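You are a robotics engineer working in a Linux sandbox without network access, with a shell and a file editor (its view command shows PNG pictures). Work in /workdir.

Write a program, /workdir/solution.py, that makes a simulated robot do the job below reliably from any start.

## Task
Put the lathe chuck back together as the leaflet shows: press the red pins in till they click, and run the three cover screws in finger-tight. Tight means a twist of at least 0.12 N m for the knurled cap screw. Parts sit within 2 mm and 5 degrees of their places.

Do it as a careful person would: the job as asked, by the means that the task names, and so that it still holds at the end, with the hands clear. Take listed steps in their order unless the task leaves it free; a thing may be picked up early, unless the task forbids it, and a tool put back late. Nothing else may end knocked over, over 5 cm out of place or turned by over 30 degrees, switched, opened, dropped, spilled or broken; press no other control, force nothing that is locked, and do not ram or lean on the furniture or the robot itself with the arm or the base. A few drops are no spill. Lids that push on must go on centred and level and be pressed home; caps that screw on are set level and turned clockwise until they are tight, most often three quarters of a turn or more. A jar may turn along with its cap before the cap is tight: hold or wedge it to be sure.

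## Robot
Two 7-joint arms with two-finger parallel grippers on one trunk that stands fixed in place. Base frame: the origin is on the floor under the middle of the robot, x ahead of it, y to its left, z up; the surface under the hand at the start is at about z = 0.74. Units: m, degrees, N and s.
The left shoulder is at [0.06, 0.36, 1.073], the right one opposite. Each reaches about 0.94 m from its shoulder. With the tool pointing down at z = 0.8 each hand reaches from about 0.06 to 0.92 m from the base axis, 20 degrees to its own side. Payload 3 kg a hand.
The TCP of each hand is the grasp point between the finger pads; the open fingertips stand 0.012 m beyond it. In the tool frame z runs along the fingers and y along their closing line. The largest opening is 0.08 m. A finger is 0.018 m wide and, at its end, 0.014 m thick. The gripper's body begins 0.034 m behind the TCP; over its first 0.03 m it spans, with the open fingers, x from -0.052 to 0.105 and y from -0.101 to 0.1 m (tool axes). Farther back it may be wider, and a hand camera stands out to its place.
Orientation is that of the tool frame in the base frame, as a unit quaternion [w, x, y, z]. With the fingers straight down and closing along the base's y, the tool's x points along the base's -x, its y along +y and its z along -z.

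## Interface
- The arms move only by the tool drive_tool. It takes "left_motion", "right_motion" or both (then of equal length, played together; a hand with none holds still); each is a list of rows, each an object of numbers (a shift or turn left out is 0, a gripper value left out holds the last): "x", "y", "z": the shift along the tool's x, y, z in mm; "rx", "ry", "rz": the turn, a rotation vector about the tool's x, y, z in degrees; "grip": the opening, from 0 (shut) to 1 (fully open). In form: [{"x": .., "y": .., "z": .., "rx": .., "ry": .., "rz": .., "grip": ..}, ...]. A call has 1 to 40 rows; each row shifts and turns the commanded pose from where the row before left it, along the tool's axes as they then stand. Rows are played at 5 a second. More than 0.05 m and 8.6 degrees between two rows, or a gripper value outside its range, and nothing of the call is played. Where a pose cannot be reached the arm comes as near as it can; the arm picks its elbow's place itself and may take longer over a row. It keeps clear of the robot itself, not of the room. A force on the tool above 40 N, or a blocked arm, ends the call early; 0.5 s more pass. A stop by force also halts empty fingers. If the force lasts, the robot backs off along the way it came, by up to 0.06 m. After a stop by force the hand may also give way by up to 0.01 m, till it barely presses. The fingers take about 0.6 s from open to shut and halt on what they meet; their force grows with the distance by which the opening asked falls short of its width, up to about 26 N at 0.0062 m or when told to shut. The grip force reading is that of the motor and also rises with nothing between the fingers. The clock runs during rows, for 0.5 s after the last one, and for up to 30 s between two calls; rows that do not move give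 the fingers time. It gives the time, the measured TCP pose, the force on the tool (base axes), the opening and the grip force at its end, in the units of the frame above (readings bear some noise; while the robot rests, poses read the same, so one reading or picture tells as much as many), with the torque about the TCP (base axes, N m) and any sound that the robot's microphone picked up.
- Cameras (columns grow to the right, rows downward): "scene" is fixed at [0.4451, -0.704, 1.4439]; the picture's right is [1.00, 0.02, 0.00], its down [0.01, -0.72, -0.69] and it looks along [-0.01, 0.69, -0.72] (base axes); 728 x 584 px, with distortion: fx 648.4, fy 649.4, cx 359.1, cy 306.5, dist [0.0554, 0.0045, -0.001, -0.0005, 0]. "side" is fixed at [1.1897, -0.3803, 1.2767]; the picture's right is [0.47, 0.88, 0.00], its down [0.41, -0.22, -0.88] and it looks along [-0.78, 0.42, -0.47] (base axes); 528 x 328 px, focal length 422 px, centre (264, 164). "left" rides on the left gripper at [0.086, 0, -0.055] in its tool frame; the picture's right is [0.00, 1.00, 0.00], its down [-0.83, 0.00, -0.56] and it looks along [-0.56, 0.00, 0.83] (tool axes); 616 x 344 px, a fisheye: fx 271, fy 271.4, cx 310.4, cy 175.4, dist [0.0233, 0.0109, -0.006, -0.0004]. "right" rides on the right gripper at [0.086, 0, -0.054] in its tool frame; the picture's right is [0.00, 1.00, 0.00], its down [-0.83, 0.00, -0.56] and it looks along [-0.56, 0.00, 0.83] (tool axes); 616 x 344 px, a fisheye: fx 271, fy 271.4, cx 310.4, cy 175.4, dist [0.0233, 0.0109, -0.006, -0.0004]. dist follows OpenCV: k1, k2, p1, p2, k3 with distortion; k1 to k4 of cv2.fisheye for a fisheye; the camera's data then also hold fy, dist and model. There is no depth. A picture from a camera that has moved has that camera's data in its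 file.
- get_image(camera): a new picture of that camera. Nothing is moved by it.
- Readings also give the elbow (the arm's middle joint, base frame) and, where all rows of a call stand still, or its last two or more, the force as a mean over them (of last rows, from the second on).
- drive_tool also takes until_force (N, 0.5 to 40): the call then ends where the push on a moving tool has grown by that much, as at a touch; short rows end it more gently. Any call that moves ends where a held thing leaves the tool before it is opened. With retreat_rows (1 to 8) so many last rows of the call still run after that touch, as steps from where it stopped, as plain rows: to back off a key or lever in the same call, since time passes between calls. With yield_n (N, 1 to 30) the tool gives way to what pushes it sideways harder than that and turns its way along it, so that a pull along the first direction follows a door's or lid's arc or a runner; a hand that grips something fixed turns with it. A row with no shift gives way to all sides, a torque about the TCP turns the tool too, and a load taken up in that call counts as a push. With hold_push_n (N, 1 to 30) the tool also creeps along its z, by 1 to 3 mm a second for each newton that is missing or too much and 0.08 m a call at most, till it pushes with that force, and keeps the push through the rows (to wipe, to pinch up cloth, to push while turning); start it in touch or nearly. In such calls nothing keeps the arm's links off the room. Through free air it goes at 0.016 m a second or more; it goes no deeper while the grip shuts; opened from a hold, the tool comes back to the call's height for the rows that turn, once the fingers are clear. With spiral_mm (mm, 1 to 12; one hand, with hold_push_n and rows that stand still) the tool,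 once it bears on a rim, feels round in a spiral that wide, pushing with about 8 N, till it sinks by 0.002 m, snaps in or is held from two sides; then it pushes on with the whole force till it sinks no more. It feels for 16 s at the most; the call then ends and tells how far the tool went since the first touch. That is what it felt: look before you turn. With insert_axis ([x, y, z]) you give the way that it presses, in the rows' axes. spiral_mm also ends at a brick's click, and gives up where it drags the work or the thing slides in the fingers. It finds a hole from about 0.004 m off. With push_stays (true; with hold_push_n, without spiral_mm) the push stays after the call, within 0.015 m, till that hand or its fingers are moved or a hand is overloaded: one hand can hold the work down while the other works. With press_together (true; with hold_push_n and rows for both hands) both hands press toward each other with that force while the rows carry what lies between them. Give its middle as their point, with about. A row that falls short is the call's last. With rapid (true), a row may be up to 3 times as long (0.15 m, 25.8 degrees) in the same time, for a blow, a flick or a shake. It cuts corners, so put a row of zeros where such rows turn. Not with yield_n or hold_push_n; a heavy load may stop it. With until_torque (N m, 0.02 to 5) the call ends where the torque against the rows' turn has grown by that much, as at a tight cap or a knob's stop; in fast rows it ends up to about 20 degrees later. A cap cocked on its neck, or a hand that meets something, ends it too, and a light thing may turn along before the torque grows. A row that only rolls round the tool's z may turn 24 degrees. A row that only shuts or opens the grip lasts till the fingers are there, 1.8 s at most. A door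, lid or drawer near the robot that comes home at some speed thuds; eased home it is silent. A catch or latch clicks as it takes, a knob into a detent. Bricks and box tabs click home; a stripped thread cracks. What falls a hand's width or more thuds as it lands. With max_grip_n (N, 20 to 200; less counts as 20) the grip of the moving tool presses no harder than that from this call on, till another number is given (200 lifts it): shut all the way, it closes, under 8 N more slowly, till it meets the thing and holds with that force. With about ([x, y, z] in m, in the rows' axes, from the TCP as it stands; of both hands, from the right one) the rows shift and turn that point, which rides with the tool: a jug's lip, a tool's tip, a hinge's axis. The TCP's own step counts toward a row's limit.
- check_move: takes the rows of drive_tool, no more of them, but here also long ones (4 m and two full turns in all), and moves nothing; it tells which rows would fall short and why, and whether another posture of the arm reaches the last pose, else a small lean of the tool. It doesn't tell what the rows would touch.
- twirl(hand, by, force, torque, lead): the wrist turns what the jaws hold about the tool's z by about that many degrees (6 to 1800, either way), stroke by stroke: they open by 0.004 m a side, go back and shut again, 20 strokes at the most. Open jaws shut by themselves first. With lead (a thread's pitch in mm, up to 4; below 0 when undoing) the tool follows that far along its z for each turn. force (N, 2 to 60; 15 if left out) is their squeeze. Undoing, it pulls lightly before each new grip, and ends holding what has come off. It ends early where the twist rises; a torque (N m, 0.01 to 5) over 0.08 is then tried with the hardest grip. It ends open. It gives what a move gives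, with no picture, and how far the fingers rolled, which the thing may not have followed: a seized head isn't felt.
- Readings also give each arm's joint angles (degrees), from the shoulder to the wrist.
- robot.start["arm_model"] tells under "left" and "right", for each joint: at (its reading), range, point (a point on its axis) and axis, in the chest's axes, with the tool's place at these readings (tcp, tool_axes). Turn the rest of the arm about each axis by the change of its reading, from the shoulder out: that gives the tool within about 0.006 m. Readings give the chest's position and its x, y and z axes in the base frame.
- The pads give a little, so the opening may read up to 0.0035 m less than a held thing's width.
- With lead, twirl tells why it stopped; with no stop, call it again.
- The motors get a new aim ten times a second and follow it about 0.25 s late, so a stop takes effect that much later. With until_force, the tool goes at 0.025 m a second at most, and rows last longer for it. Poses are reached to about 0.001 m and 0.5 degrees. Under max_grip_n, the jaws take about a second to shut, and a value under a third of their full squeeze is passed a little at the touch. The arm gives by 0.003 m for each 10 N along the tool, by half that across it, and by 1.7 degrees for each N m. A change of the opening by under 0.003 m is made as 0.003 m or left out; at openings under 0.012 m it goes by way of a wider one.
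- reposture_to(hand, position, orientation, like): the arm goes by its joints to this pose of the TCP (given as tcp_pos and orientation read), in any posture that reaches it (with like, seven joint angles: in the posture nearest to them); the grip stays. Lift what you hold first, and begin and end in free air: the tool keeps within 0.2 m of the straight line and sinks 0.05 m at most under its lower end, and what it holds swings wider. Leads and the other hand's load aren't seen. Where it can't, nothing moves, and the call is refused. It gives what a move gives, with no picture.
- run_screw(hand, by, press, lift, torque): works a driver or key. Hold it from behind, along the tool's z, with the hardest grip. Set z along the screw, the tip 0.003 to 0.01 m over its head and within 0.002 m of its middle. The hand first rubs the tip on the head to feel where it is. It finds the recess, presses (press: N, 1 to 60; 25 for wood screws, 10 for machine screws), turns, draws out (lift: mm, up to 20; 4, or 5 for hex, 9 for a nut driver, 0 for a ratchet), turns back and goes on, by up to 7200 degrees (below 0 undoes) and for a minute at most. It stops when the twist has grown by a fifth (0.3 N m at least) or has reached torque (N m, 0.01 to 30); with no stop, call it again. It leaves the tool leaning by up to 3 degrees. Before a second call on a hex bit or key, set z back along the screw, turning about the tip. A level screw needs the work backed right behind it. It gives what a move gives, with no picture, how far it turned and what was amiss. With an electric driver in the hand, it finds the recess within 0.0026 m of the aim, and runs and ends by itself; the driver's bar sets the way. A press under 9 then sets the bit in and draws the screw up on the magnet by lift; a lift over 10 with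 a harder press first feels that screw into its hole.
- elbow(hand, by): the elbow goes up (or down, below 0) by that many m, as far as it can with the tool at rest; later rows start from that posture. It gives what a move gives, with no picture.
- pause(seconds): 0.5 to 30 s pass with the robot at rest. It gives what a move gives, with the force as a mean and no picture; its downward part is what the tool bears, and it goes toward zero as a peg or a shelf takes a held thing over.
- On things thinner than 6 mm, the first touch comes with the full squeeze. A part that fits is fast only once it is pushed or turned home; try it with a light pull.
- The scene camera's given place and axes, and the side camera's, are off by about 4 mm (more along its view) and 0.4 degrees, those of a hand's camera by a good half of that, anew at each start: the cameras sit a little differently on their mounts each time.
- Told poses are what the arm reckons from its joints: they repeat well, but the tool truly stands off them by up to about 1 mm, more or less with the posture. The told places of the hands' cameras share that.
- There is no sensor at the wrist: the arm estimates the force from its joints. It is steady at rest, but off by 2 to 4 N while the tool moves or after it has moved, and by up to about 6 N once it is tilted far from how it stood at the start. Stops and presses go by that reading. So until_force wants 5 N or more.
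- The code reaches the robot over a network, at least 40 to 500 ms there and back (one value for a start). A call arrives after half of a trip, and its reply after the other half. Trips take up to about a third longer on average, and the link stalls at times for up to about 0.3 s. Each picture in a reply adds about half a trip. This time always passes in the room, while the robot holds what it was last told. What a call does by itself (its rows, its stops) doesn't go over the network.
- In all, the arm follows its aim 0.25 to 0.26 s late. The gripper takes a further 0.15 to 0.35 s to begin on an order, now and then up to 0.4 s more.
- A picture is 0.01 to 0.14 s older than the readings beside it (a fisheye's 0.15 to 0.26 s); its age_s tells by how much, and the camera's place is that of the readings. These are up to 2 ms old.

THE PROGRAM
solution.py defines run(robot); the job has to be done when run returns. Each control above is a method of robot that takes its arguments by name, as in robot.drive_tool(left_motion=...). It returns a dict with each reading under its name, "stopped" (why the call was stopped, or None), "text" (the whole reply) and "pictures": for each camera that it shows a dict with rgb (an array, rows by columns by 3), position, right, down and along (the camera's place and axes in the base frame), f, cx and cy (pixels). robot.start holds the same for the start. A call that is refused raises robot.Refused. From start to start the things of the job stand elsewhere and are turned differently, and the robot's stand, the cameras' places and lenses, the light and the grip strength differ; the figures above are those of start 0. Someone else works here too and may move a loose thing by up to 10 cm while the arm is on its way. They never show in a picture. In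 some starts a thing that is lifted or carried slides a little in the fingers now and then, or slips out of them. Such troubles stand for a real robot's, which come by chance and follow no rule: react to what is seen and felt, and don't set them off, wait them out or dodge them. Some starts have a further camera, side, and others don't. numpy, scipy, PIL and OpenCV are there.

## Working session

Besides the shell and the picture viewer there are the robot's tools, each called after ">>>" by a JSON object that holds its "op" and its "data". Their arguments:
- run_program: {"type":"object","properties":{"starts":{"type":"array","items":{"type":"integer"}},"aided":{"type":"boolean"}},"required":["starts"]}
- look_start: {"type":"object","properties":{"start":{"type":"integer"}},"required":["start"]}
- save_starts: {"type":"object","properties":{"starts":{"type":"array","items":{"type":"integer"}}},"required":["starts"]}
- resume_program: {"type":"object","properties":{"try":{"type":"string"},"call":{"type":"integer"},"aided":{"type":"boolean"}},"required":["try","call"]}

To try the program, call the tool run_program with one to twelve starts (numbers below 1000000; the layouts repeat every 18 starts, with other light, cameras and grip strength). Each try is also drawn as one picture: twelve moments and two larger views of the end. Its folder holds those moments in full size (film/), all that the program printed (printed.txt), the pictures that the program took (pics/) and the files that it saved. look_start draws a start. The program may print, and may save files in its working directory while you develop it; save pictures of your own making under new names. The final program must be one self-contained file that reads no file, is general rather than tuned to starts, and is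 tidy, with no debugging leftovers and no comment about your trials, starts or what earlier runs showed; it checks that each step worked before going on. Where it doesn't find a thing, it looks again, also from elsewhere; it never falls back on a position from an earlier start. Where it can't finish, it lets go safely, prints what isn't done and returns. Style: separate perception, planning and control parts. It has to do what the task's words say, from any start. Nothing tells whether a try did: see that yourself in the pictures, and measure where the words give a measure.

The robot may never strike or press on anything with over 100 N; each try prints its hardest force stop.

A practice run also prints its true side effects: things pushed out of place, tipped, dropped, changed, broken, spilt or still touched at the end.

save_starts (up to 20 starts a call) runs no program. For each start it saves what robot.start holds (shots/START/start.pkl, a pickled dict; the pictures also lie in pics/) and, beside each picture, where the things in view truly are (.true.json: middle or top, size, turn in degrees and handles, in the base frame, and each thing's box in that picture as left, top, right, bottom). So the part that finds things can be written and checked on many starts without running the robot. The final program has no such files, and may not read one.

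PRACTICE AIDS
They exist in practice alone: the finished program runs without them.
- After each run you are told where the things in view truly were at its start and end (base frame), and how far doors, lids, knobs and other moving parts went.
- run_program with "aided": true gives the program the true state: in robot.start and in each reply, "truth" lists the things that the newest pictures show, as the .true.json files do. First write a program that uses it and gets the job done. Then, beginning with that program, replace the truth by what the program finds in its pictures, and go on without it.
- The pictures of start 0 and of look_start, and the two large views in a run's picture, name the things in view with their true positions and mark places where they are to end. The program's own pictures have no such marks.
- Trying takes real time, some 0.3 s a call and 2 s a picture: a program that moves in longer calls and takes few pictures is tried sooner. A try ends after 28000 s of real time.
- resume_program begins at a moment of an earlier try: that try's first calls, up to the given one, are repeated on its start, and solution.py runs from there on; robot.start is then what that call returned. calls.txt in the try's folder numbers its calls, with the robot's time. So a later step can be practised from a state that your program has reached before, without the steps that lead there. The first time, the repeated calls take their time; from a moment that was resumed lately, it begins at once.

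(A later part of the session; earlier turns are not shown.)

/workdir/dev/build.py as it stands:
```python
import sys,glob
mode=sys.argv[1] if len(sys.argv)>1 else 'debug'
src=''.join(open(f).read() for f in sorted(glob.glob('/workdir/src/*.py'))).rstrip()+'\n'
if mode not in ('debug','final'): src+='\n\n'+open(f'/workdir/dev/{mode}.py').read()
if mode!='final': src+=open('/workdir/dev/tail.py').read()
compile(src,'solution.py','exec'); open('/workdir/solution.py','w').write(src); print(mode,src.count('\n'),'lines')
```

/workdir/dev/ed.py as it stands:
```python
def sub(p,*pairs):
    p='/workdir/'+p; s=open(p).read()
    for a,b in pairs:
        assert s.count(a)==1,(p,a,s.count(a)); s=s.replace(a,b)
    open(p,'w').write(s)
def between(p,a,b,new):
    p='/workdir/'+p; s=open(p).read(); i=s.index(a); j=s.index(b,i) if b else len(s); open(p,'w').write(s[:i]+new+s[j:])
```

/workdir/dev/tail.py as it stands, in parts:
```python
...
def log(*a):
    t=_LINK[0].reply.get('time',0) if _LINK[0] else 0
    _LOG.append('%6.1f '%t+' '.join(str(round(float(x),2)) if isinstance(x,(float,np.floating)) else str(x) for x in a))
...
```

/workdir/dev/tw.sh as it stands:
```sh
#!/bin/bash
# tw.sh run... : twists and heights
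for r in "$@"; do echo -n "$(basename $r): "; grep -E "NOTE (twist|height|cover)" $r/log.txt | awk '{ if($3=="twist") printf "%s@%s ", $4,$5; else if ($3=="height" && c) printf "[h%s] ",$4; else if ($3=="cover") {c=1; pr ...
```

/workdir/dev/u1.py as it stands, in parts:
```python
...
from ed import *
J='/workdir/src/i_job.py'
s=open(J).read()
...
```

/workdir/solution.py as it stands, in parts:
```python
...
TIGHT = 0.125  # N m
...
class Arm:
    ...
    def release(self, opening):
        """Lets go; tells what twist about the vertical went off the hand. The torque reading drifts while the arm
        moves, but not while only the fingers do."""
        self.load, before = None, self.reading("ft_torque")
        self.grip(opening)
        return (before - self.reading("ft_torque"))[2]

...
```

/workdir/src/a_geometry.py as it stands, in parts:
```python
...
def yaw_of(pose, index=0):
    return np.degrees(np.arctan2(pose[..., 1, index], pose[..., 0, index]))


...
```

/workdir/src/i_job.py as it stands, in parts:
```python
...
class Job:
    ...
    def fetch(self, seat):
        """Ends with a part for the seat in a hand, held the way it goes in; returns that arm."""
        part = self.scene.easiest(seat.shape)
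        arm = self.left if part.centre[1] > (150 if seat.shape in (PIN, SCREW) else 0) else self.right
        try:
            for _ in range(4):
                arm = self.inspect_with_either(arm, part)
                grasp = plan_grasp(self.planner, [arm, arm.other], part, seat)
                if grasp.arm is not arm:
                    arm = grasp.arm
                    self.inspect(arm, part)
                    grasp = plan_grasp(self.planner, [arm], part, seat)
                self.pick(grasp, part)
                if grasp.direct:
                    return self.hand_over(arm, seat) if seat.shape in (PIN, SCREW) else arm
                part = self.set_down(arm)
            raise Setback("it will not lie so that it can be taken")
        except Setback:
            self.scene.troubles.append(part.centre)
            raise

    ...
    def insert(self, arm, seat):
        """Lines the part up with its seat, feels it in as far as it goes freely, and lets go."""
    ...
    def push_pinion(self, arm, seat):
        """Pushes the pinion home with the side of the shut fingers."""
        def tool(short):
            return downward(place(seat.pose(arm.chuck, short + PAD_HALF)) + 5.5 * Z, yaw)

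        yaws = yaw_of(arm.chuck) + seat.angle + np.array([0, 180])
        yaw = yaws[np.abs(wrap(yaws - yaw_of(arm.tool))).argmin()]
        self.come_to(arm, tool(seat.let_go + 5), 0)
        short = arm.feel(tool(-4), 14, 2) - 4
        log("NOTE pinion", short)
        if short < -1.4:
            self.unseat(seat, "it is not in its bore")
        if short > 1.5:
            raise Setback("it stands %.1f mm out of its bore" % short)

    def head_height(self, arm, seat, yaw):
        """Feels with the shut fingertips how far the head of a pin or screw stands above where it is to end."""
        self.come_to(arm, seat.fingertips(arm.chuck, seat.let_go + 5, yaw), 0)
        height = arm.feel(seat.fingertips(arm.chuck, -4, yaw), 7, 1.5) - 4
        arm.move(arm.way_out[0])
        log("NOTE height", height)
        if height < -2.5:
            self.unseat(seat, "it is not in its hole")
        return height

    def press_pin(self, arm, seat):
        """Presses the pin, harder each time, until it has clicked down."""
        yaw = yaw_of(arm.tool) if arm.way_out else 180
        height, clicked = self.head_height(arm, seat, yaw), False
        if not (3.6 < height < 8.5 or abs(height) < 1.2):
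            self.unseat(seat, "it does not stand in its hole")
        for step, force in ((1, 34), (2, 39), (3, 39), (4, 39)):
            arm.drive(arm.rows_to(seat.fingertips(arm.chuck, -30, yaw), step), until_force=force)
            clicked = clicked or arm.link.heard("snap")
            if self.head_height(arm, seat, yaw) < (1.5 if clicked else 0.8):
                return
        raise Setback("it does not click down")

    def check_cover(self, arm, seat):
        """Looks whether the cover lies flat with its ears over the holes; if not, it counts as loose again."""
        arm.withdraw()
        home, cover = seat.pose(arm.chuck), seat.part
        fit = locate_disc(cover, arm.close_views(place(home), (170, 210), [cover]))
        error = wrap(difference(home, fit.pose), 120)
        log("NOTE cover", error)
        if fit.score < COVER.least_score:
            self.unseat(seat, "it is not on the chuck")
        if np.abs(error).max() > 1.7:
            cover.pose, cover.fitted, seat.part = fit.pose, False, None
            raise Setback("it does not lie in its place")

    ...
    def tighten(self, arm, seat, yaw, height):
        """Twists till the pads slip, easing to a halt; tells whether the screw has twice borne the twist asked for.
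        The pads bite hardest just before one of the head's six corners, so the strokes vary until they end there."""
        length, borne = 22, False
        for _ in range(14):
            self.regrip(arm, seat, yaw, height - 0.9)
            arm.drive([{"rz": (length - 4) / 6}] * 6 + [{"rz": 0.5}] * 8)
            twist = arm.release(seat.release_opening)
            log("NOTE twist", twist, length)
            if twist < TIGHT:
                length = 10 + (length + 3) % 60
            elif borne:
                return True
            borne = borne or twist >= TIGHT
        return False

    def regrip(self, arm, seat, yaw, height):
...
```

>>> {"op": "run_program", "data": {"starts": [3613,3614,3601,3605,3607,3609,3611,3616]}}

```text
start 3613: the program ran to its end; ended at 1316 s after 748 calls; force stops 1, the hardest at 40 N; side effects: none; picture: runs/031_start3613/film.png
truly, at the start (base frame, m): scroll gear middle [0.664, 0.167, 0.752], turned -47.0 degrees; thrust ring middle [0.408, -0.016, 0.744], turned 104.0 degrees; back cover middle [0.573, 0.445, 0.75], turned -163.0 degrees; pinion middle [0.441, -0.168, 0.761], turned -71.0 degrees; pinion middle [0.462, -0.229, 0.761], turned -71.0 degrees; pinion middle [0.483, -0.291, 0.761], turned -71.0 degrees; retaining pin middle [0.525, 0.144, 0.746], turned 118.0 degrees; knurled cap screw middle [0.424, 0.064, 0.748], turned 119.0 degrees; retaining pin middle [0.525, -0.384, 0.746], turned -4.0 degrees; knurled cap screw middle [0.713, -0.019, 0.748], turned -80.0 degrees; retaining pin middle [0.503, -0.054, 0.746], turned -100.0 degrees; knurled cap screw middle [0.764, -0.232, 0.748], turned -37.0 degrees; parts block middle [0.503, -0.215, 0.749], turned -71.0 degrees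; leaflet middle [0.874, 0.053, 0.873], turned -88.0 degrees
truly, at the end (base frame, m): scroll gear middle [0.57, 0.05, 0.786], turned -167.0 degrees; thrust ring middle [0.57, 0.05, 0.802], turned -76.0 degrees; back cover middle [0.575, 0.058, 0.817], turned 149.0 degrees; pinion middle [0.545, 0.093, 0.794], turned -150.0 degrees; pinion middle [0.545, 0.008, 0.794], turned -30.0 degrees; pinion middle [0.619, 0.05, 0.794], turned 90.0 degrees; retaining pin middle [0.54, 0.102, 0.81], turned -51.0 degrees; knurled cap screw middle [0.51, 0.05, 0.813], turned -43.0 degrees; retaining pin middle [0.63, 0.05, 0.81], turned 150.0 degrees; knurled cap screw middle [0.6, -0.002, 0.813], turned -88.0 degrees; retaining pin middle [0.54, -0.002, 0.81], turned 60.0 degrees; knurled cap screw middle [0.6, 0.102, 0.813], turned -37.0 degrees; parts block middle [0.503, -0.215, 0.749], turned -71.0 degrees
Setback with the screw: it is not where it was seen.
The chuck is together: the pins are pressed home and the screws are tight.
cpu 112 calls 748 pics 84

start 3614: the program ran to its end; ended at 1298 s after 719 calls; force stops 0; side effects: none; picture: runs/031_start3614/film.png
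truly, at the start (base frame, m): scroll gear middle [0.642, 0.319, 0.752], turned 87.0 degrees; thrust ring middle [0.413, 0.273, 0.744], turned 6.0 degrees; back cover middle [0.62, 0.464, 0.75], turned -74.0 degrees; pinion middle [0.523, -0.11, 0.761], turned -83.0 degrees; pinion middle [0.531, -0.174, 0.761], turned -83.0 degrees; pinion middle [0.538, -0.239, 0.761], turned -83.0 degrees; retaining pin middle [0.588, 0.017, 0.746], turned -166.0 degrees; knurled cap screw middle [0.76, -0.039, 0.748], turned 141.0 degrees; retaining pin middle [0.463, 0.049, 0.746], turned 54.0 degrees; knurled cap screw middle [0.441, 0.101, 0.748], turned -127.0 degrees; retaining pin middle [0.812, -0.187, 0.746], turned 74.0 degrees; knurled cap screw middle [0.708, 0.041, 0.748], turned -8.0 degrees; parts block middle [0.574, -0.169, 0.749], turned -83.0 degrees; leaflet middle [0.864, 0.221, 0.873], turned -95.0 degrees
truly, at the end (base frame, m): scroll gear middle [0.57, 0.15, 0.786], turned 128.0 degrees; thrust ring middle [0.57, 0.15, 0.802], turned 68.0 degrees; back cover middle [0.562, 0.15, 0.817], turned -90.0 degrees; pinion middle [0.619, 0.15, 0.794], turned 90.0 degrees; pinion middle [0.545, 0.193, 0.794], turned -150.0 degrees; pinion middle [0.546, 0.108, 0.794], turned -30.0 degrees; retaining pin middle [0.63, 0.15, 0.81], turned -67.0 degrees; knurled cap screw middle [0.6, 0.098, 0.813], turned -60.0 degrees; retaining pin middle [0.54, 0.202, 0.81], turned 128.0 degrees; knurled cap screw middle [0.6, 0.202, 0.813], turned -37.0 degrees; retaining pin middle [0.54, 0.098, 0.81], turned -21.0 degrees; knurled cap screw middle [0.51, 0.15, 0.813], turned -61.0 degrees
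Setback with the red pin: it is not where it was seen.
The chuck is together: the pins are pressed home and the screws are tight.
cpu 120 calls 719 pics 87

start 3601: the program ran to its end; ended at 1515 s after 787 calls; force stops 1, the hardest at 63 N; side effects: none; picture: runs/031_start3601/film.png
truly, at the start (base frame, m): scroll gear middle [0.424, 0.203, 0.752], turned -180.0 degrees; thrust ring middle [0.67, 0.182, 0.744], turned -40.0 degrees; back cover middle [0.513, 0.383, 0.75], turned 122.0 degrees; pinion middle [0.557, -0.104, 0.761], turned -78.0 degrees; pinion middle [0.57, -0.168, 0.761], turned -78.0 degrees; pinion middle [0.584, -0.232, 0.761], turned -78.0 degrees; retaining pin middle [0.491, -0.222, 0.746], turned -30.0 degrees; knurled cap screw middle [0.703, 0.093, 0.748], turned 94.0 degrees; retaining pin middle [0.431, 0.07, 0.746], turned -166.0 degrees; knurled cap screw middle [0.405, -0.085, 0.748], turned 84.0 degrees; retaining pin middle [0.394, 0.013, 0.746], turned -167.0 degrees; knurled cap screw middle [0.391, -0.202, 0.748], turned -59.0 degrees; parts block middle [0.613, -0.159, 0.749], turned -78.0 degrees; leaflet middle [0.872, 0.158, 0.873], turned -103.0 degrees
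truly, at the end (base frame, m): scroll gear middle [0.57, 0.1, 0.786], turned 38.0 degrees; thrust ring middle [0.57, 0.1, 0.802], turned -38.0 degrees; back cover middle [0.574, 0.093, 0.817], turned 30.0 degrees; pinion middle [0.619, 0.1, 0.794], turned 90.0 degrees; pinion middle [0.545, 0.143, 0.794], turned -150.0 degrees; pinion middle [0.546, 0.058, 0.794], turned -30.0 degrees; retaining pin middle [0.54, 0.048, 0.81], turned 90.0 degrees; knurled cap screw middle [0.6, 0.152, 0.813], turned 169.0 degrees; retaining pin middle [0.63, 0.1, 0.81], turned -173.0 degrees; knurled cap screw middle [0.51, 0.1, 0.813], turned -54.0 degrees; retaining pin middle [0.54, 0.152, 0.81], turned 166.0 degrees; knurled cap screw middle [0.6, 0.048, 0.813], turned -60.0 degrees
Setback with the red pin: it is not where it was seen.
Setback with the screw: the screw slipped out of the fingers.
Setback with the screw: the screw slipped out of the fingers.
Setback with the screw: the screw slipped out of the fingers.
Setback with the screw: the screw slipped out of the fingers.
The chuck is together: the pins are pressed home and the screws are tight.
cpu 198 calls 787 pics 123

start 3605: the program ran to its end; ended at 1608 s after 836 calls; force stops 1, the hardest at 55 N; side effects: none; picture: runs/031_start3605/film.png
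truly, at the start (base frame, m): scroll gear middle [0.325, 0.02, 0.752], turned -155.0 degrees; thrust ring middle [0.442, 0.186, 0.744], turned -177.0 degrees; back cover middle [0.476, 0.33, 0.75], turned -179.0 degrees; pinion middle [0.427, -0.3, 0.761], turned -85.0 degrees; pinion middle [0.432, -0.365, 0.761], turned -85.0 degrees; pinion middle [0.438, -0.429, 0.761], turned -85.0 degrees; retaining pin middle [0.551, -0.171, 0.746], turned -47.0 degrees; knurled cap screw middle [0.313, -0.33, 0.748], turned -13.0 degrees; retaining pin middle [0.307, -0.119, 0.746], turned -26.0 degrees; knurled cap screw middle [0.589, -0.398, 0.747], turned 28.0 degrees; retaining pin middle [0.353, -0.13, 0.746], turned 165.0 degrees; knurled cap screw middle [0.675, -0.242, 0.748], turned 79.0 degrees; parts block middle [0.476, -0.361, 0.749], turned -85.0 degrees; leaflet middle [0.707, 0.027, 0.873], turned -82.0 degrees
truly, at the end (base frame, m): scroll gear middle [0.47, -0.05, 0.786], turned -127.0 degrees; thrust ring middle [0.47, -0.05, 0.802], turned -53.0 degrees; back cover middle [0.474, -0.057, 0.817], turned 31.0 degrees; pinion middle [0.519, -0.05, 0.794], turned 90.0 degrees; pinion middle [0.446, -0.007, 0.794], turned -150.0 degrees; pinion middle [0.446, -0.092, 0.794], turned -30.0 degrees; retaining pin middle [0.44, 0.002, 0.81], turned -70.0 degrees; knurled cap screw middle [0.41, -0.05, 0.813], turned -98.0 degrees; retaining pin middle [0.44, -0.102, 0.81], turned -4.0 degrees; knurled cap screw middle [0.5, -0.102, 0.813], turned 51.0 degrees; retaining pin middle [0.53, -0.05, 0.81], turned -90.0 degrees; knurled cap screw middle [0.5, 0.002, 0.813], turned -58.0 degrees; parts block middle [0.476, -0.361, 0.749], turned -85.0 degrees
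truly, parts that move: spray bottle trigger turns from 0 (shut) to 20 (open) degrees: -0 at the start, -0 to -0 on the way, -0 at the end
Setback with the red pin: the red pin slipped out of the fingers.
Setback with the red pin: the red pin slipped out of the fingers.
Setback with the red pin: the red pin slipped out of the fingers.
The chuck is together: the pins are pressed home and the screws are tight.
cpu 167 calls 836 pics 114

start 3607: the program ran to its end; ended at 1395 s after 764 calls; force stops 3, the hardest at 51 N; side effects: none; picture: runs/031_start3607/film.png
truly, at the start (base frame, m): scroll gear middle [0.567, 0.301, 0.752], turned -74.0 degrees; thrust ring middle [0.347, 0.107, 0.744], turned -62.0 degrees; back cover middle [0.371, 0.348, 0.75], turned -1.0 degrees; pinion middle [0.41, -0.177, 0.761], turned -88.0 degrees; pinion middle [0.413, -0.242, 0.761], turned -88.0 degrees; pinion middle [0.415, -0.307, 0.761], turned -88.0 degrees; retaining pin middle [0.428, -0.073, 0.756], turned -101.0 degrees; knurled cap screw middle [0.584, -0.09, 0.748], turned 49.0 degrees; retaining pin middle [0.476, 0.135, 0.746], turned 0.0 degrees; knurled cap screw middle [0.384, -0.09, 0.748], turned 41.0 degrees; retaining pin middle [0.609, 0.053, 0.746], turned -157.0 degrees; knurled cap screw middle [0.578, -0.14, 0.748], turned -51.0 degrees; leaflet middle [0.759, 0.12, 0.873], turned -95.0 degrees; parts block middle [0.456, -0.241, 0.749], turned -88.0 degrees
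truly, at the end (base frame, m): scroll gear middle [0.47, 0.0, 0.786], turned -14.0 degrees; thrust ring middle [0.47, 0.0, 0.802], turned -60.0 degrees; back cover middle [0.475, -0.007, 0.817], turned 30.0 degrees; pinion middle [0.445, 0.043, 0.794], turned -150.0 degrees; pinion middle [0.445, -0.043, 0.794], turned -30.0 degrees; pinion middle [0.519, 0.0, 0.794], turned 90.0 degrees; retaining pin middle [0.44, 0.052, 0.81], turned 98.0 degrees; knurled cap screw middle [0.5, 0.052, 0.813], turned -74.0 degrees; retaining pin middle [0.44, -0.052, 0.81], turned -40.0 degrees; knurled cap screw middle [0.41, 0.0, 0.813], turned -55.0 degrees; retaining pin middle [0.53, 0.0, 0.81], turned -125.0 degrees; knurled cap screw middle [0.5, -0.052, 0.813], turned -87.0 degrees; parts block middle [0.456, -0.241, 0.749], turned -88.0 degrees
Setback with the screw: it has been moved.
The chuck is together: the pins are pressed home and the screws are tight.
cpu 143 calls 764 pics 93

start 3609: the program ran to its end; ended at 1334 s after 718 calls; force stops 2, the hardest at 42 N; side effects: none; picture: runs/031_start3609/film.png
truly, at the start (base frame, m): scroll gear middle [0.505, 0.285, 0.752], turned 5.0 degrees; thrust ring middle [0.371, 0.107, 0.744], turned -154.0 degrees; back cover middle [0.513, 0.478, 0.75], turned -128.0 degrees; pinion middle [0.436, -0.087, 0.761], turned -102.0 degrees; pinion middle [0.422, -0.151, 0.761], turned -102.0 degrees; pinion middle [0.408, -0.214, 0.761], turned -102.0 degrees; retaining pin middle [0.639, 0.129, 0.746], turned -59.0 degrees; knurled cap screw middle [0.741, -0.158, 0.748], turned -25.0 degrees; retaining pin middle [0.398, 0.036, 0.746], turned -154.0 degrees; knurled cap screw middle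 [0.397, -0.032, 0.751], turned 134.0 degrees; retaining pin middle [0.798, -0.153, 0.746], turned 82.0 degrees; knurled cap screw middle [0.476, -0.051, 0.752], turned 0.0 degrees; leaflet middle [0.786, 0.206, 0.873], turned -90.0 degrees; parts block middle [0.465, -0.16, 0.749], turned -102.0 degrees
truly, at the end (base frame, m): scroll gear middle [0.52, 0.1, 0.786], turned -100.0 degrees; thrust ring middle [0.52, 0.1, 0.802], turned -93.0 degrees; back cover middle [0.524, 0.108, 0.817], turned 151.0 degrees; pinion middle [0.569, 0.1, 0.794], turned 90.0 degrees; pinion middle [0.495, 0.143, 0.794], turned -150.0 degrees; pinion middle [0.496, 0.058, 0.794], turned -30.0 degrees; retaining pin middle [0.49, 0.152, 0.81], turned 127.0 degrees; knurled cap screw middle [0.55, 0.048, 0.813], turned -61.0 degrees; retaining pin middle [0.58, 0.1, 0.81], turned -57.0 degrees; knurled cap screw middle [0.46, 0.1, 0.813], turned 105.0 degrees; retaining pin middle [0.49, 0.048, 0.81], turned -68.0 degrees; knurled cap screw middle [0.55, 0.152, 0.813], turned 26.0 degrees; parts block middle [0.465, -0.16, 0.749], turned -102.0 degrees
truly, parts that move: spray bottle trigger turns from 0 (shut) to 20 (open) degrees: -0 at the start, -0 to -0 on the way, -0 at the end
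Setback with the red pin: the red pin slipped out of the fingers.
The chuck is together: the pins are pressed home and the screws are tight.
cpu 144 calls 718 pics 91

start 3611: the program ran to its end; ended at 1241 s after 700 calls; force stops 2, the hardest at 62 N; side effects: none; picture: runs/031_start3611/film.png
truly, at the start (base frame, m): scroll gear middle [0.439, 0.219, 0.752], turned 175.0 degrees; thrust ring middle [0.611, 0.138, 0.744], turned 11.0 degrees; back cover middle [0.546, 0.434, 0.75], turned 170.0 degrees; pinion middle [0.446, -0.172, 0.761], turned -90.0 degrees; pinion middle [0.446, -0.237, 0.761], turned -90.0 degrees; pinion middle [0.445, -0.302, 0.761], turned -90.0 degrees; retaining pin middle [0.64, -0.131, 0.746], turned -104.0 degrees; knurled cap screw middle [0.37, -0.067, 0.748], turned 21.0 degrees; retaining pin middle [0.474, -0.343, 0.756], turned -129.0 degrees; knurled cap screw middle [0.681, -0.199, 0.748], turned -174.0 degrees; retaining pin middle [0.339, -0.18, 0.746], turned 157.0 degrees; knurled cap screw middle [0.504, -0.421, 0.748], turned -177.0 degrees; leaflet middle [0.782, 0.117, 0.873], turned -97.0 degrees; parts block middle [0.489, -0.237, 0.749], turned -90.0 degrees; lid middle [1.035, -0.26, 1.065], turned 90.0 degrees
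truly, at the end (base frame, m): scroll gear middle [0.47, 0.05, 0.786], turned -36.0 degrees; thrust ring middle [0.47, 0.05, 0.802], turned -174.0 degrees; back cover middle [0.474, 0.043, 0.817], turned 30.0 degrees; pinion middle [0.445, 0.093, 0.794], turned -150.0 degrees; pinion middle [0.445, 0.008, 0.794], turned -29.0 degrees; pinion middle [0.519, 0.05, 0.794], turned 90.0 degrees; retaining pin middle [0.44, 0.102, 0.81], turned 92.0 degrees; knurled cap screw middle [0.41, 0.05, 0.813], turned -80.0 degrees; retaining pin middle [0.53, 0.05, 0.81], turned 82.0 degrees; knurled cap screw middle [0.5, -0.002, 0.813], turned 3.0 degrees; retaining pin middle [0.44, -0.002, 0.81], turned -63.0 degrees; knurled cap screw middle [0.5, 0.102, 0.813], turned -58.0 degrees; parts block middle [0.489, -0.237, 0.749], turned -90.0 degrees
truly, parts that move: spray bottle trigger turns from 0 (shut) to 20 (open) degrees: -0 at the start, -0 to -0 on the way, -0 at the end
Setback with the screw: it is not where it was seen.
The chuck is together: the pins are pressed home and the screws are tight.
cpu 99 calls 700 pics 79

start 3616: the program ran to its end; ended at 1566 s after 795 calls; force stops 1, the hardest at 40 N; side effects: none; picture: runs/031_start3616/film.png
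truly, at the start (base frame, m): scroll gear middle [0.374, 0.214, 0.752], turned 164.0 degrees; thrust ring middle [0.44, 0.075, 0.744], turned 129.0 degrees; back cover middle [0.539, 0.408, 0.75], turned 23.0 degrees; pinion middle [0.503, -0.294, 0.761], turned -88.0 degrees; pinion middle [0.505, -0.359, 0.761], turned -88.0 degrees; pinion middle [0.507, -0.424, 0.761], turned -88.0 degrees; retaining pin middle [0.599, -0.062, 0.756], turned -70.0 degrees; knurled cap screw middle [0.75, -0.371, 0.748], turned -104.0 degrees; retaining pin middle [0.513, -0.468, 0.751], turned -129.0 degrees; knurled cap screw middle [0.647, -0.179, 0.748], turned 47.0 degrees; retaining pin middle [0.361, -0.279, 0.746], turned -71.0 degrees; knurled cap screw middle [0.341, -0.344, 0.748], turned 5.0 degrees; parts block middle [0.549, -0.358, 0.749], turned -88.0 degrees; leaflet middle [0.821, -0.074, 0.873], turned -94.0 degrees
truly, at the end (base frame, m): scroll gear middle [0.52, -0.05, 0.786], turned 103.0 degrees; thrust ring middle [0.52, -0.05, 0.802], turned 100.0 degrees; back cover middle [0.524, -0.042, 0.817], turned 149.0 degrees; pinion middle [0.495, -0.007, 0.794], turned -149.0 degrees; pinion middle [0.495, -0.092, 0.794], turned -30.0 degrees; pinion middle [0.569, -0.05, 0.794], turned 90.0 degrees; retaining pin middle [0.49, 0.002, 0.811], turned -55.0 degrees; knurled cap screw middle [0.55, 0.002, 0.813], turned -64.0 degrees; retaining pin middle [0.58, -0.05, 0.81], turned -113.0 degrees; knurled cap screw middle [0.46, -0.05, 0.813], turned -84.0 degrees; retaining pin middle [0.49, -0.102, 0.81], turned 40.0 degrees; knurled cap screw middle [0.55, -0.102, 0.813], turned -90.0 degrees; parts block middle [0.549, -0.357, 0.749], turned -89.0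 degrees
The chuck is together: the pins are pressed home and the screws are tight.
cpu 116 calls 795 pics 84
```

```bash
cd /workdir; dev/tw.sh runs/031_*; for r in runs/031_*; do echo $r; grep -E "stopped in row|blocked|backed" $r/log.txt | grep -v "left the tool" | cut -c1-290; done
```

```text
031_start3601: cov0.09] [h4.37] [h-0.54] 0.14@22 0.12@22 0.18@35 [h4.26] [h-0.68] 0.1@22 0.13@35 0.07@35 0.1@48 0.09@61 0.19@14 [h4.73] [h-0.37] 0.15@22 0.16@22 
031_start3605: cov0.43] [h4.59] [h-0.31] 0.09@22 0.02@35 0.13@48 0.14@48 [h4.91] [h-0.3] 0.08@22 0.14@35 0.19@35 [h4.59] [h-0.31] 0.2@22 0.16@22 
031_start3607: cov-0.44] [h4.78] [h-0.11] 0.09@22 0.03@35 0.19@48 0.04@48 0.27@61 [h4.78] [h-0.32] 0.18@22 0.12@22 0.15@35 [h4.89] [h-0.21] 0.11@22 0.11@35 0.15@48 0.17@48 
031_start3609: cov0.63] [h5.51] [h0.41] 0.04@22 -0.01@35 0.18@48 0.09@48 0.08@61 0.13@14 [h5.22] [h0.21] 0.11@22 0.17@35 0.19@35 [h5.28] [h0.32] 0.17@22 0.28@22 
031_start3611: cov0.01] [h4.34] [h-0.51] 0.08@22 0.16@35 0.12@35 0.08@48 0.09@61 0.0@14 0.12@27 0.06@40 0.03@53 0.16@66 [h4.1] [h-0.73] 0.05@22 0.01@35 0.05@48 0.15@61 0.07@61 0.15@14 [h4.4] [h-0.72] 0.12@22 0.07@35 0.0@48 0.1@61 0.1@14 0.16@27 0.11@27 0.07@40 0.05@53 0.08@66 0.16@19 
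031_start3613: cov] [h5.91] [h1.06] 0.1@22 0.05@35 0.1@48 0.17@61 0.13@61 [h5.21] [h-0.01] 0.03@22 0.15@35 0.14@35 [h5.77] [h0.97] 0.08@22 -0.06@35 0.11@48 0.02@61 0.34@14 0.09@14 0.1@27 0.03@40 0.11@53 0.14@66 
031_start3614: cov0.68] [h5.19] [h0.37] 0.21@22 0.15@22 [h5.27] [h0.16] 0.08@22 0.19@35 0.08@35 -0.08@48 -0.09@61 0.12@14 0.13@27 [h5.28] [h0.23] 0.07@22 0.17@35 0.17@35 
031_start3616: cov-0.41] [h5.03] [h0.16] 0.0@22 0.19@35 0.14@35 [h5.03] [h0.23] 0.17@22 0.04@22 0.1@35 0.2@48 [h5.13] [h0.13] 0.12@22 0.12@35 0.0@48 0.07@61 0.1@14 0.12@27 0.03@40 -0.02@53 0.12@66 0.12@19 0.1@32 0.05@45 0.07@58 0.07@11 [h0.03] 0.09@22 0.05@35 0.0@48 0.09@61 0.14@14 0.07@14 0.17@27 
runs/031_start3601
 324.7  #172 l m4 [630.6 100.5 827.5] F [ 0.3 -2.1 -0.1] w 11.8 j7 -62 push_n=10 ral_mm=4 the left tool went since the first touch: [0.0004, 0.0006, -0.004] | stopped in row 4 (left hand): it sank and bears again, or is held from two sides; the commanded pose is now the measured one
 453.0  #241 l m40 [539.1 152.6 833.3] F [-0.4 -2.2  0.1] w 10.1 j7 57 _force=34 heard: snap | stopped in row 21 (left hand): the force on the tool passed its limit at 63 N (the readings are from after the stop); the commanded pose is now the measured one
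runs/031_start3605
 364.5  #187 r m4 [529.6 -48.8 826.7] F [-1.6  0.3 -0.4] w 11.6 j7 -137 push_n=10 ral_mm=4 the right tool went since the first touch: [-0.0012, 0.0002, -0.0053] | stopped in row 4 (right hand): it sank and bears again, or is held from two sides; the commanded pose is now the measured one
 514.6  #271 l m21 [439.7   3.2 833.7] F [ 0.  -1.2  0.4] w 0.0 j7 51 _force=39 heard: snap | stopped in row 12 (left hand): the force on the tool passed its limit at 55 N (the readings are from after the stop); the commanded pose is now the measured one
runs/031_start3607
 265.5  #142 r m4 [547.8   0.4 802.2] F [ 0.2 -1.2 -0.5] w 16.9 j7 43 push_n=10 ral_mm=4 the right tool went since the first touch: [0.0, 0.0006, -0.0011] | stopped in row 4 (right hand): it sank and bears again, or is held from two sides; the commanded pose is now the measured one
 378.3  #207 l m40 [439.2  52.4 833.7] F [-0.3 -0.9  1. ] w 1.1 j7 -132 _force=34 heard: snap | stopped in row 18 (left hand): the force on the tool passed its limit at 51 N (the readings are from after the stop); the commanded pose is now the measured one
 651.6  #359 l m21 [532.    1.2 833.1] F [-2.   2.2  4.4] w 10.1 j7 -15 _force=39 heard: snap | stopped in row 15 (left hand): the force on the tool passed its limit at 50 N (the readings are from after the stop); the commanded pose is now the measured one
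1339.7  #732 l m10 [500.9  52.1 827.8] F [-0.9  1.9 -0.8] w 22.9 j7 19  stopped in row 9 (left hand): the force on the tool passed its limit at 40 N (the readings are from after the stop); the commanded pose is now the measured one
runs/031_start3609
  73.7  #38 l m22 [520.   99.8 801.4] F [ 2.  -1.9 -6.2] w 51.7 j7 -158 _force=8 stopped in row 22 (left hand): the force on the tool passed its limit at 42 N (the readings are from after the stop); the commanded pose is now the measured one
1144.6  #612 l m12 [459.7  99.9 837.2] F [-1.1  0.2 -2.1] w 6.7 j7 -140 _force=7 stopped in row 10 (left hand): the force on the tool passed its limit at 40 N (the readings are from after the stop); the commanded pose is now the measured one
runs/031_start3611
 332.8  #186 l m40 [439.6 103.4 833.1] F [1.6 1.7 0.7] w 9.9 j7 -139 _force=34 heard: snap | stopped in row 21 (left hand): the force on the tool passed its limit at 62 N (the readings are from after the stop); the commanded pose is now the measured one
 439.8  #246 r m22 [441.2  -2.1 833.4] F [-0.5 -1.7  1.3] w 0.0 j7 -156 _force=39 heard: snap | stopped in row 14 (right hand): the force on the tool passed its limit at 43 N (the readings are from after the stop); the commanded pose is now the measured one
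runs/031_start3613
 352.8  #201 l m4 [538.6 101.7 827.8] F [0.  0.7 1.5] w 11.9 j7 63 push_n=10 ral_mm=4 the left tool went since the first touch: [-0.0029, -0.001, -0.0023] | stopped in row 4 (left hand): it sank and bears again, or is held from two sides; the commanded pose is now the measured one
 366.5  #210 l m40 [540.  103.3 833.4] F [0.  1.4 3.1] w 9.9 j7 63 _force=34 heard: snap | stopped in row 17 (left hand): the force on the tool passed its limit at 40 N (the readings are from after the stop); the commanded pose is now the measured one
runs/031_start3614
 498.8  #272 l m4 [539.4 202.  827.7] F [ 0.4  0.9 -0.9] w 11.7 j7 -157 push_n=10 ral_mm=4 the left tool went since the first touch: [-0.0002, -0.0006, -0.0035] | stopped in row 4 (left hand): it sank and bears again, or is held from two sides; the commanded pose is now the measured one
runs/031_start3616
 686.9  #349 l m40 [579.6 -48.6 833.6] F [ 1.8  0.9 -0.7] w 9.9 j7 15 _force=34 heard: snap | stopped in row 21 (left hand): the force on the tool passed its limit at 40 N (the readings are from after the stop); the commanded pose is now the measured one
```

View /workdir/runs/031_start3601/film.png

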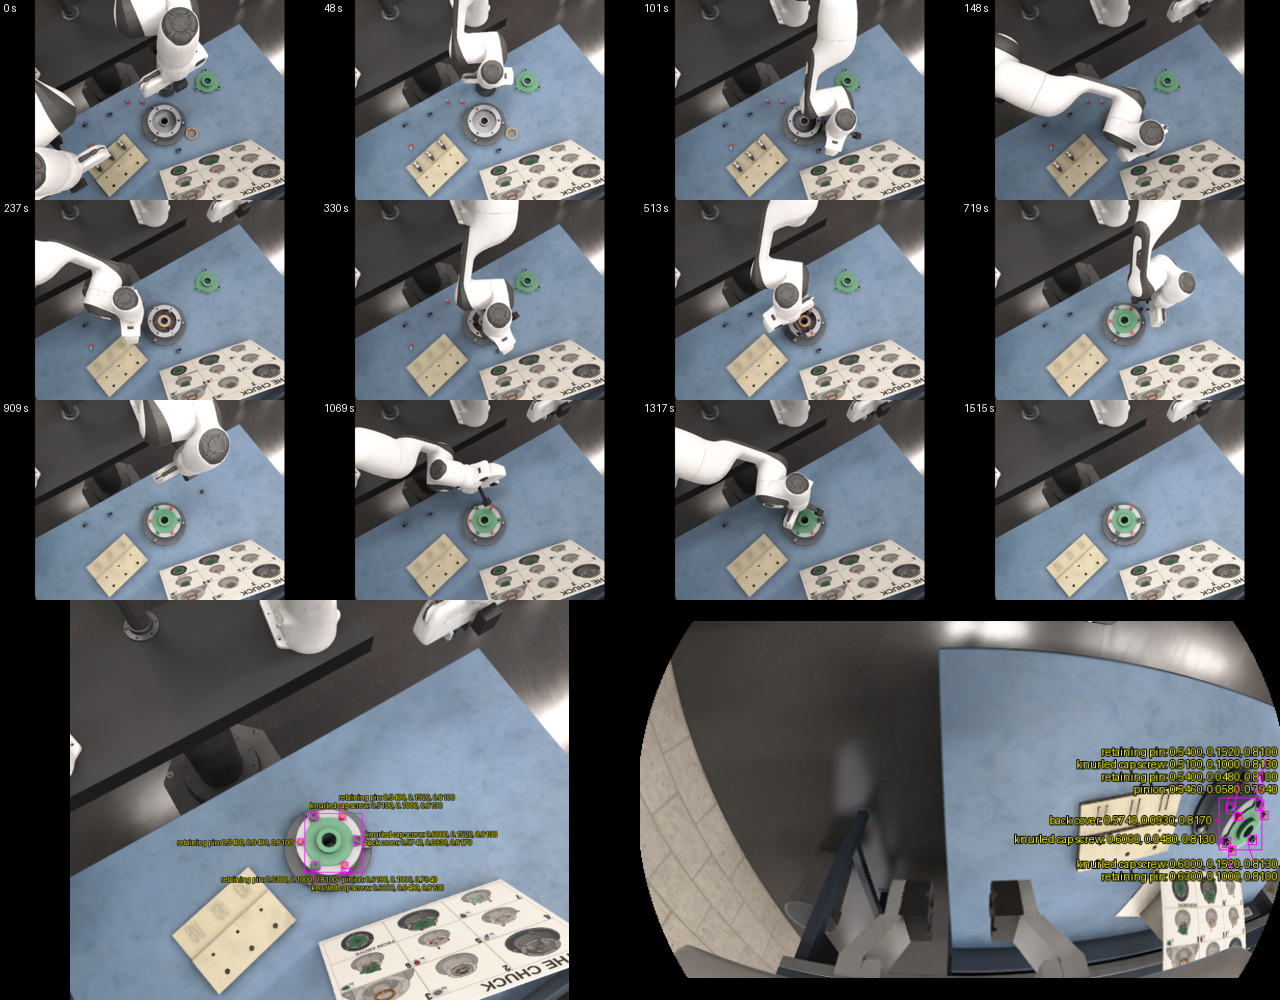

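```bash
cd /workdir; for r in runs/031_start360[159]; do echo $r; grep -v FIT $r/log.txt | grep -B5 "SETBACK the .* slipped" | cut -c1-170; done
```

```text
runs/031_start3601
 664.2  #357 l m8 [566.6 299.6 763.9] F [ 1.9 -2.   0.5] w 19.9 j7 -140 _force=10 
 666.2  #358 l m7 [566.4 298.7 753.8] F [ 2.6 -1.4 -2. ] w 19.9 j7 -140 _force=8 
 667.4  #359 l g [566.6 298.6 754. ] F [ 1.7 -0.9 -0.5] w 6.7 j7 -140  
 668.8  #360 l m4 [566.6 298.9 798.4] F [ 1.1 -1.  -0.4] w 6.7 j7 -142  
 671.0  #361 l J [593.5 289.2 820. ] F [0.6 0.1 0.2] w 0.0 [   1   26    3  122   23   43 -136]  stopped (left hand): the held thing left the tool; the commanded pose is 
 671.0 SETBACK the screw slipped out of the fingers
--
 723.5  #383 l m8 [554.5 208.1 768.2] F [0.7 0.5 0.3] w 26.2 j7 29 _force=10 
 725.3  #384 l m6 [554.1 208.  758.1] F [ 0.2 -0.2  1.1] w 26.2 j7 29 _force=8 
 726.5  #385 l g [554.1 208.  758.1] F [ 0.2 -0.2  1.1] w 14.9 j7 29  
 728.1  #386 l m5 [554.7 208.  803.8] F [ 0.1  0.3 -0.9] w 14.9 j7 34  
 730.8  #387 l J [554.  209.1 804.7] F [ 1.2  0.  -0.2] w 0.0 [  1  27   7 129  69  44  36]  stopped (left hand): the held thing left the tool; the commanded pose is now 
 730.8 SETBACK the screw slipped out of the fingers
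--
 801.5  #411 l m9 [577.4 286.2 764.2] F [ 0.1 -1.3  0.4] w 26.2 j7 -141 _force=10 
 803.3  #412 l m6 [578.  286.5 754.3] F [ 1.6 -1.6  0. ] w 26.2 j7 -141 _force=8 
 804.3  #413 l g [578.  286.6 754.3] F [ 1.6 -1.8  1. ] w 15.5 j7 -140  
 805.9  #414 l m5 [577.8 285.9 799.4] F [ 0.4 -2.   0.4] w 15.5 j7 -140  
 810.2  #415 l J [568.8 297.  801.5] F [ 1.5 -1.  -0.7] w 0.0 [ 19  27 -10 124  -9  43 -31]  stopped (left hand): the held thing left the tool; the commanded pose is now 
 810.2 SETBACK the screw slipped out of the fingers
--
 871.7  #441 l J [534.6 302.2 802.1] F [ 2.1 -1.8 -0.5] w 27.3 [  10   19   -4  144   -9   12 -139]  
 874.2  #443 l m9 [535.2 303.6 766.7] F [ 0.6 -1.8  1.1] w 27.3 j7 -138 _force=10 
 876.0  #444 l m6 [534.4 302.8 757. ] F [ 0.9 -0.7  0. ] w 27.3 j7 -136 _force=8 
 877.2  #445 l g [534.3 302.9 757. ] F [ 0.8 -0.8  0. ] w 15.1 j7 -136  
 878.4  #446 l m4 [535.2 302.3 802. ] F [ 1.6 -1.   0.1] w 0.0 j7 -138  stopped in row 4 (left hand): the held thing left the tool; the commanded pose is now the measured
 878.4 SETBACK the screw slipped out of the fingers
runs/031_start3605
 586.2  #310 l g [469.8 110.5 889.8] F [1.9 0.  1.3] w 21.7 j7 -136  
 587.9  #311 l m5 [469.9 145.5 925.4] F [ 1.8 -1.5  0.2] w 21.7 j7 -132  
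 590.2  #312 l m7 [ 470.5  145.4 1055.3] F [ 1.  -1.   1.1] w 21.7 j7 -112  
 593.4  #313 l J [ 399.6  470.3 1049.8] F [ 0.1 -0.9 -0.4] w 21.7 [ -7 -33 -10 154  -6  59 -13]  
 595.1  #314 r J [471.5  84.  902.6] F [-1.4 -2.4  0.5] w 0.0 [ 25  20  20 124  76  28 -30]  heard: thud | stopped (right hand): the held thing left the tool; the command
 595.1 SETBACK the red pin slipped out of the fingers
--
 688.2  #358 l J [482.4 196.  798.9] F [-0.3 -0.3 -0.7] w 18.0 [ 16  18   5 145  -5  17  -6]  
 690.8  #360 l m8 [483.8 195.5 764.3] F [0.1 0.3 0.8] w 18.0 j7 -4 _force=10 
 692.8  #361 l m7 [482.8 195.7 753.9] F [ 0.3 -0.2  0.4] w 18.0 j7 -4 _force=8 
 694.0  #362 l g [482.8 195.7 753.9] F [ 0.2 -0.2  0.3] w 5.0 j7 -4  
 695.5  #363 l m5 [481.9 196.1 799.5] F [ 1.7 -0.2 -1. ] w 0.0 j7 -5  stopped in row 5 (left hand): the held thing left the tool; the commanded pose is now the measured o
 695.5 SETBACK the red pin slipped out of the fingers
--
 783.7 SETBACK the robot refused a move: it found no way there; nothing moved
 783.7 #407 REFUSED reposture_to {'hand': 'left', 'position': [0.47, 0.11, 0.89], 'orientation': [0.2705980500730985, 0.6532814824381883, 0.6532814824381882, -0.270598050
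 783.7 SETBACK the robot refused a move: it found no way there; nothing moved
 783.7 #408 REFUSED reposture_to {'hand': 'left', 'position': [0.47, 0.11, 0.94], 'orientation': [0.2705980500730985, 0.6532814824381883, 0.6532814824381882, -0.270598050
 785.4  #409 l m4 [462.2 194.6 897.8] F [ 0.2 -1.3 -1.3] w 0.0 j7 51  heard: thud | stopped in row 3 (left hand): the held thing left the tool; the commanded pose is now 
 785.4 SETBACK the red pin slipped out of the fingers
runs/031_start3609
 328.6  #170 l m7 [635.4 129.9 754.9] F [ 0.8 -0.1 -0.8] w 32.0 j7 20 _force=8 
 329.8  #171 l g [635.4 129.9 755. ] F [ 0.6  0.  -0.8] w 14.5 j7 20  
 331.2  #172 l m4 [634.8 129.9 799.7] F [ 1.2  0.9 -3.2] w 14.5 j7 20  
 333.7  #173 l m3 [634.2 130.8 849.3] F [ 0.2  0.8 -3.6] w 14.5 j7 20  
 336.3  #174 l J [624.  208.3 891.3] F [ 0.3 -0.1 -3.3] w 0.0 [ 15  22   2 115 -11  48 -47]  heard: thud | stopped (left hand): the held thing left the tool; the commande
 336.3 SETBACK the red pin slipped out of the fingers
```

```bash
cd /workdir; python - <<'E'
import sys; sys.path.insert(0,'/workdir/dev')
from ed import sub
sub('src/i_job.py',
 ('''        for _ in range(4):
            height = self.head_height(arm, seat, yaw_of(arm.tool) if arm.way_out else yaw)
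            if height > 1.2:''','''        for leeway in (1.2, 1.2, 2, 2):
            height = self.head_height(arm, seat, yaw_of(arm.tool) if arm.way_out else yaw)
            if height > leeway:'''),
 ("< (1.5 if clicked else 0.8)","< (2.2 if clicked else 0.8)"),
 ('        log("NOTE pinion", short)\n',''),
 ('        log("NOTE height", height)\n',''),
 ('        log("NOTE cover", error)\n',''),
 ('''        length, borne = 22, False
''','''        length, borne = 22, 0
'''),
 ('''            twist = arm.release(seat.release_opening)
            log("NOTE twist", twist, length)
            if twist < TIGHT:
                length = 10 + (length + 3) % 60
            elif borne:
                return True
            borne = borne or twist >= TIGHT
        return False
''','''            if arm.release(seat.release_opening) >= TIGHT:
                borne += 1
            else:
                length = 10 + (length + 3) % 60
            if borne == 2:
                return True
        return False
'''))
E
cat >> dev/tail.py <<'E'
_hh=Job.head_height
def _height(self,arm,seat,yaw):
    h=_hh(self,arm,seat,yaw); log('NOTE height',h); return h
Job.head_height=_height
_rel=Arm.release
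def _release(self,o):
    t=_rel(self,o)
    if sys._getframe(1).f_code.co_name=='tighten': log('NOTE twist',t,sys._getframe(1).f_locals['length'])
    return t
import sys
Arm.release=_release
E
python dev/build.py final; awk 'length>120 {print FILENAME":"FNR": "length}' src/*.py; cat src/a_geometry.py; python -m pyflakes solution.py 2>&1 | head; python - <<'E'
import ast,re,collections
s=open('/workdir/solution.py').read(); t=ast.parse(s)
names=[n.name for n in ast.walk(t) if isinstance(n,(ast.FunctionDef,ast.ClassDef))]
for n in t.body:
    if isinstance(n,ast.Assign):
        names+=[x.id for tg in n.targets for x in ast.walk(tg) if isinstance(x,ast.Name)]
    if isinstance(n,(ast.Import,ast.ImportFrom)): names+=[a.asname or a.name for a in n.names]
print([n for n in names if len(re.findall(r'\b'+n+r'\b',s))<2])
print(re.findall(r'.*\b(?:log\(|open\(|pickle|truth).*',s))
E
```

```text
final 1972 lines
src/d_scene.py:44: 122
src/d_scene.py:251: 124
src/d_scene.py:280: 125
src/f_planning.py:140: 123
src/g_grasps.py:36: 126
src/g_grasps.py:209: 124
"""Reassembles the lathe chuck: scroll gear, thrust ring, three pinions, three pins, cover, three screws.

Lengths are in mm and angles in degrees; poses are 4x4 matrices, and most helpers also take stacks of them.
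The parts of this file: geometry, the known shapes, perception, planning, control, and the job itself.
"""
import copy
from collections import Counter, namedtuple
from contextlib import suppress
from itertools import product

import cv2
import numpy as np
from scipy.spatial import cKDTree
from scipy.spatial.transform import Rotation

# ======================================================================================================
# Geometry
# ======================================================================================================

X, Y, Z = np.eye(3)


def unit(v):
    return v / (np.linalg.norm(v, axis=-1, keepdims=True) + 1e-12)


def vector(x=0.0, y=0.0, z=0.0):
    return np.stack(np.broadcast_arrays(x, y, z), -1).astype(float)


def heading(degrees):
    return vector(np.cos(np.radians(degrees)), np.sin(np.radians(degrees)))


def wrap(degrees, period=360.0):
    return (degrees + period / 2) % period - period / 2


def ramp(value, low, high):
    return np.clip((value - low) / (high - low), 0, 1)


def combinations(*axes):
    """Every combination of the values given, as one flat array for each argument."""
    return [grid.ravel() for grid in np.meshgrid(*axes, indexing="ij")]


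def frame(axes=np.eye(3), origin=np.zeros(3)):
    axes, origin = np.asarray(axes, float), np.asarray(origin, float)
    pose = np.zeros(np.broadcast_shapes(axes.shape[:-2], origin.shape[:-1]) + (4, 4))
    pose[..., :3, :3], pose[..., :3, 3], pose[..., 3, 3] = axes, origin, 1
    return pose


def shift(x=0.0, y=0.0, z=0.0):
    return frame(origin=vector(x, y, z))


def turn(axis, degrees):
    angle = np.radians(np.asarray(degrees, float))[..., None, None]
    cross = np.cross(np.eye(3), np.asarray(axis, float)[..., None, :])
    return frame(np.eye(3) + np.sin(angle) * cross + (1 - np.cos(angle)) * cross @ cross)


def motion(six):
    """The pose of a shift and a rotation vector."""
    return frame(turn(unit(six[..., 3:]), np.linalg.norm(six[..., 3:], axis=-1))[..., :3, :3], six[..., :3])


def difference(start, end):
    """The motion from start to end, in the axes of start."""
    step = inverse(start) @ end
    return np.r_[step[:3, 3], Rotation.from_matrix(step[:3, :3]).as_rotvec(degrees=True)]


def inverse(pose):
    axes = np.swapaxes(pose[..., :3, :3], -1, -2)
    return frame(axes, -(axes @ pose[..., :3, 3:])[..., 0])


def apply(pose, points):
    """Carries points by a pose; a stack of poses gives a stack of point sets."""
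    moved = np.atleast_2d(points) @ np.swapaxes(pose[..., :3, :3], -1, -2) + pose[..., None, :3, 3]
    return moved[..., 0, :] if np.ndim(points) == 1 else moved


def place(pose):
    return pose[..., :3, 3]


def axis_of(pose, index=2):
    return pose[..., :3, index]


def yaw_of(pose, index=0):
    return np.degrees(np.arctan2(pose[..., 1, index], pose[..., 0, index]))


def angle_between(a, b):
    return np.degrees(np.arccos(np.clip((unit(a) * unit(b)).sum(-1), -1, 1)))


def level_distance(a, b):
    return np.linalg.norm((np.asarray(a) - b)[..., :2], axis=-1)


def upright(origin, yaw=0.0):
    return frame(origin=origin) @ turn(Z, yaw)


def lying(origin, yaw, rise=0.0):
    """A pose whose z points along yaw and rises by that angle, with x on top."""
    return upright(origin, yaw) @ turn(Y, -np.asarray(rise)) @ frame(np.stack([Z, -Y, X], 1))


def downward(origin, yaw, pitch=0.0):
    """A tool pose: fingers down, the camera's side towards yaw, the tips swung to that side by pitch."""
    return upright(origin, yaw) @ turn(Y, -np.asarray(pitch)) @ turn(X, 180)


def raised(pose, height):
    return shift(z=height) @ pose


def box_distance(points, low, high):
    beyond = np.maximum(np.subtract(low, points), points - high)
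    return np.linalg.norm(np.maximum(beyond, 0), axis=-1) + np.minimum(beyond.max(-1), 0)


def tube_distance(points, bottom, top, outer, inner=-np.inf):
    radial_axial = np.stack([np.hypot(points[..., 0], points[..., 1]), points[..., 2]], -1)
    return box_distance(radial_axial, (inner, bottom), (outer, top))


python3.13: No module named pyflakes
['PAD_THICKNESS']
['    logs = np.log(rgb + 6)']
```

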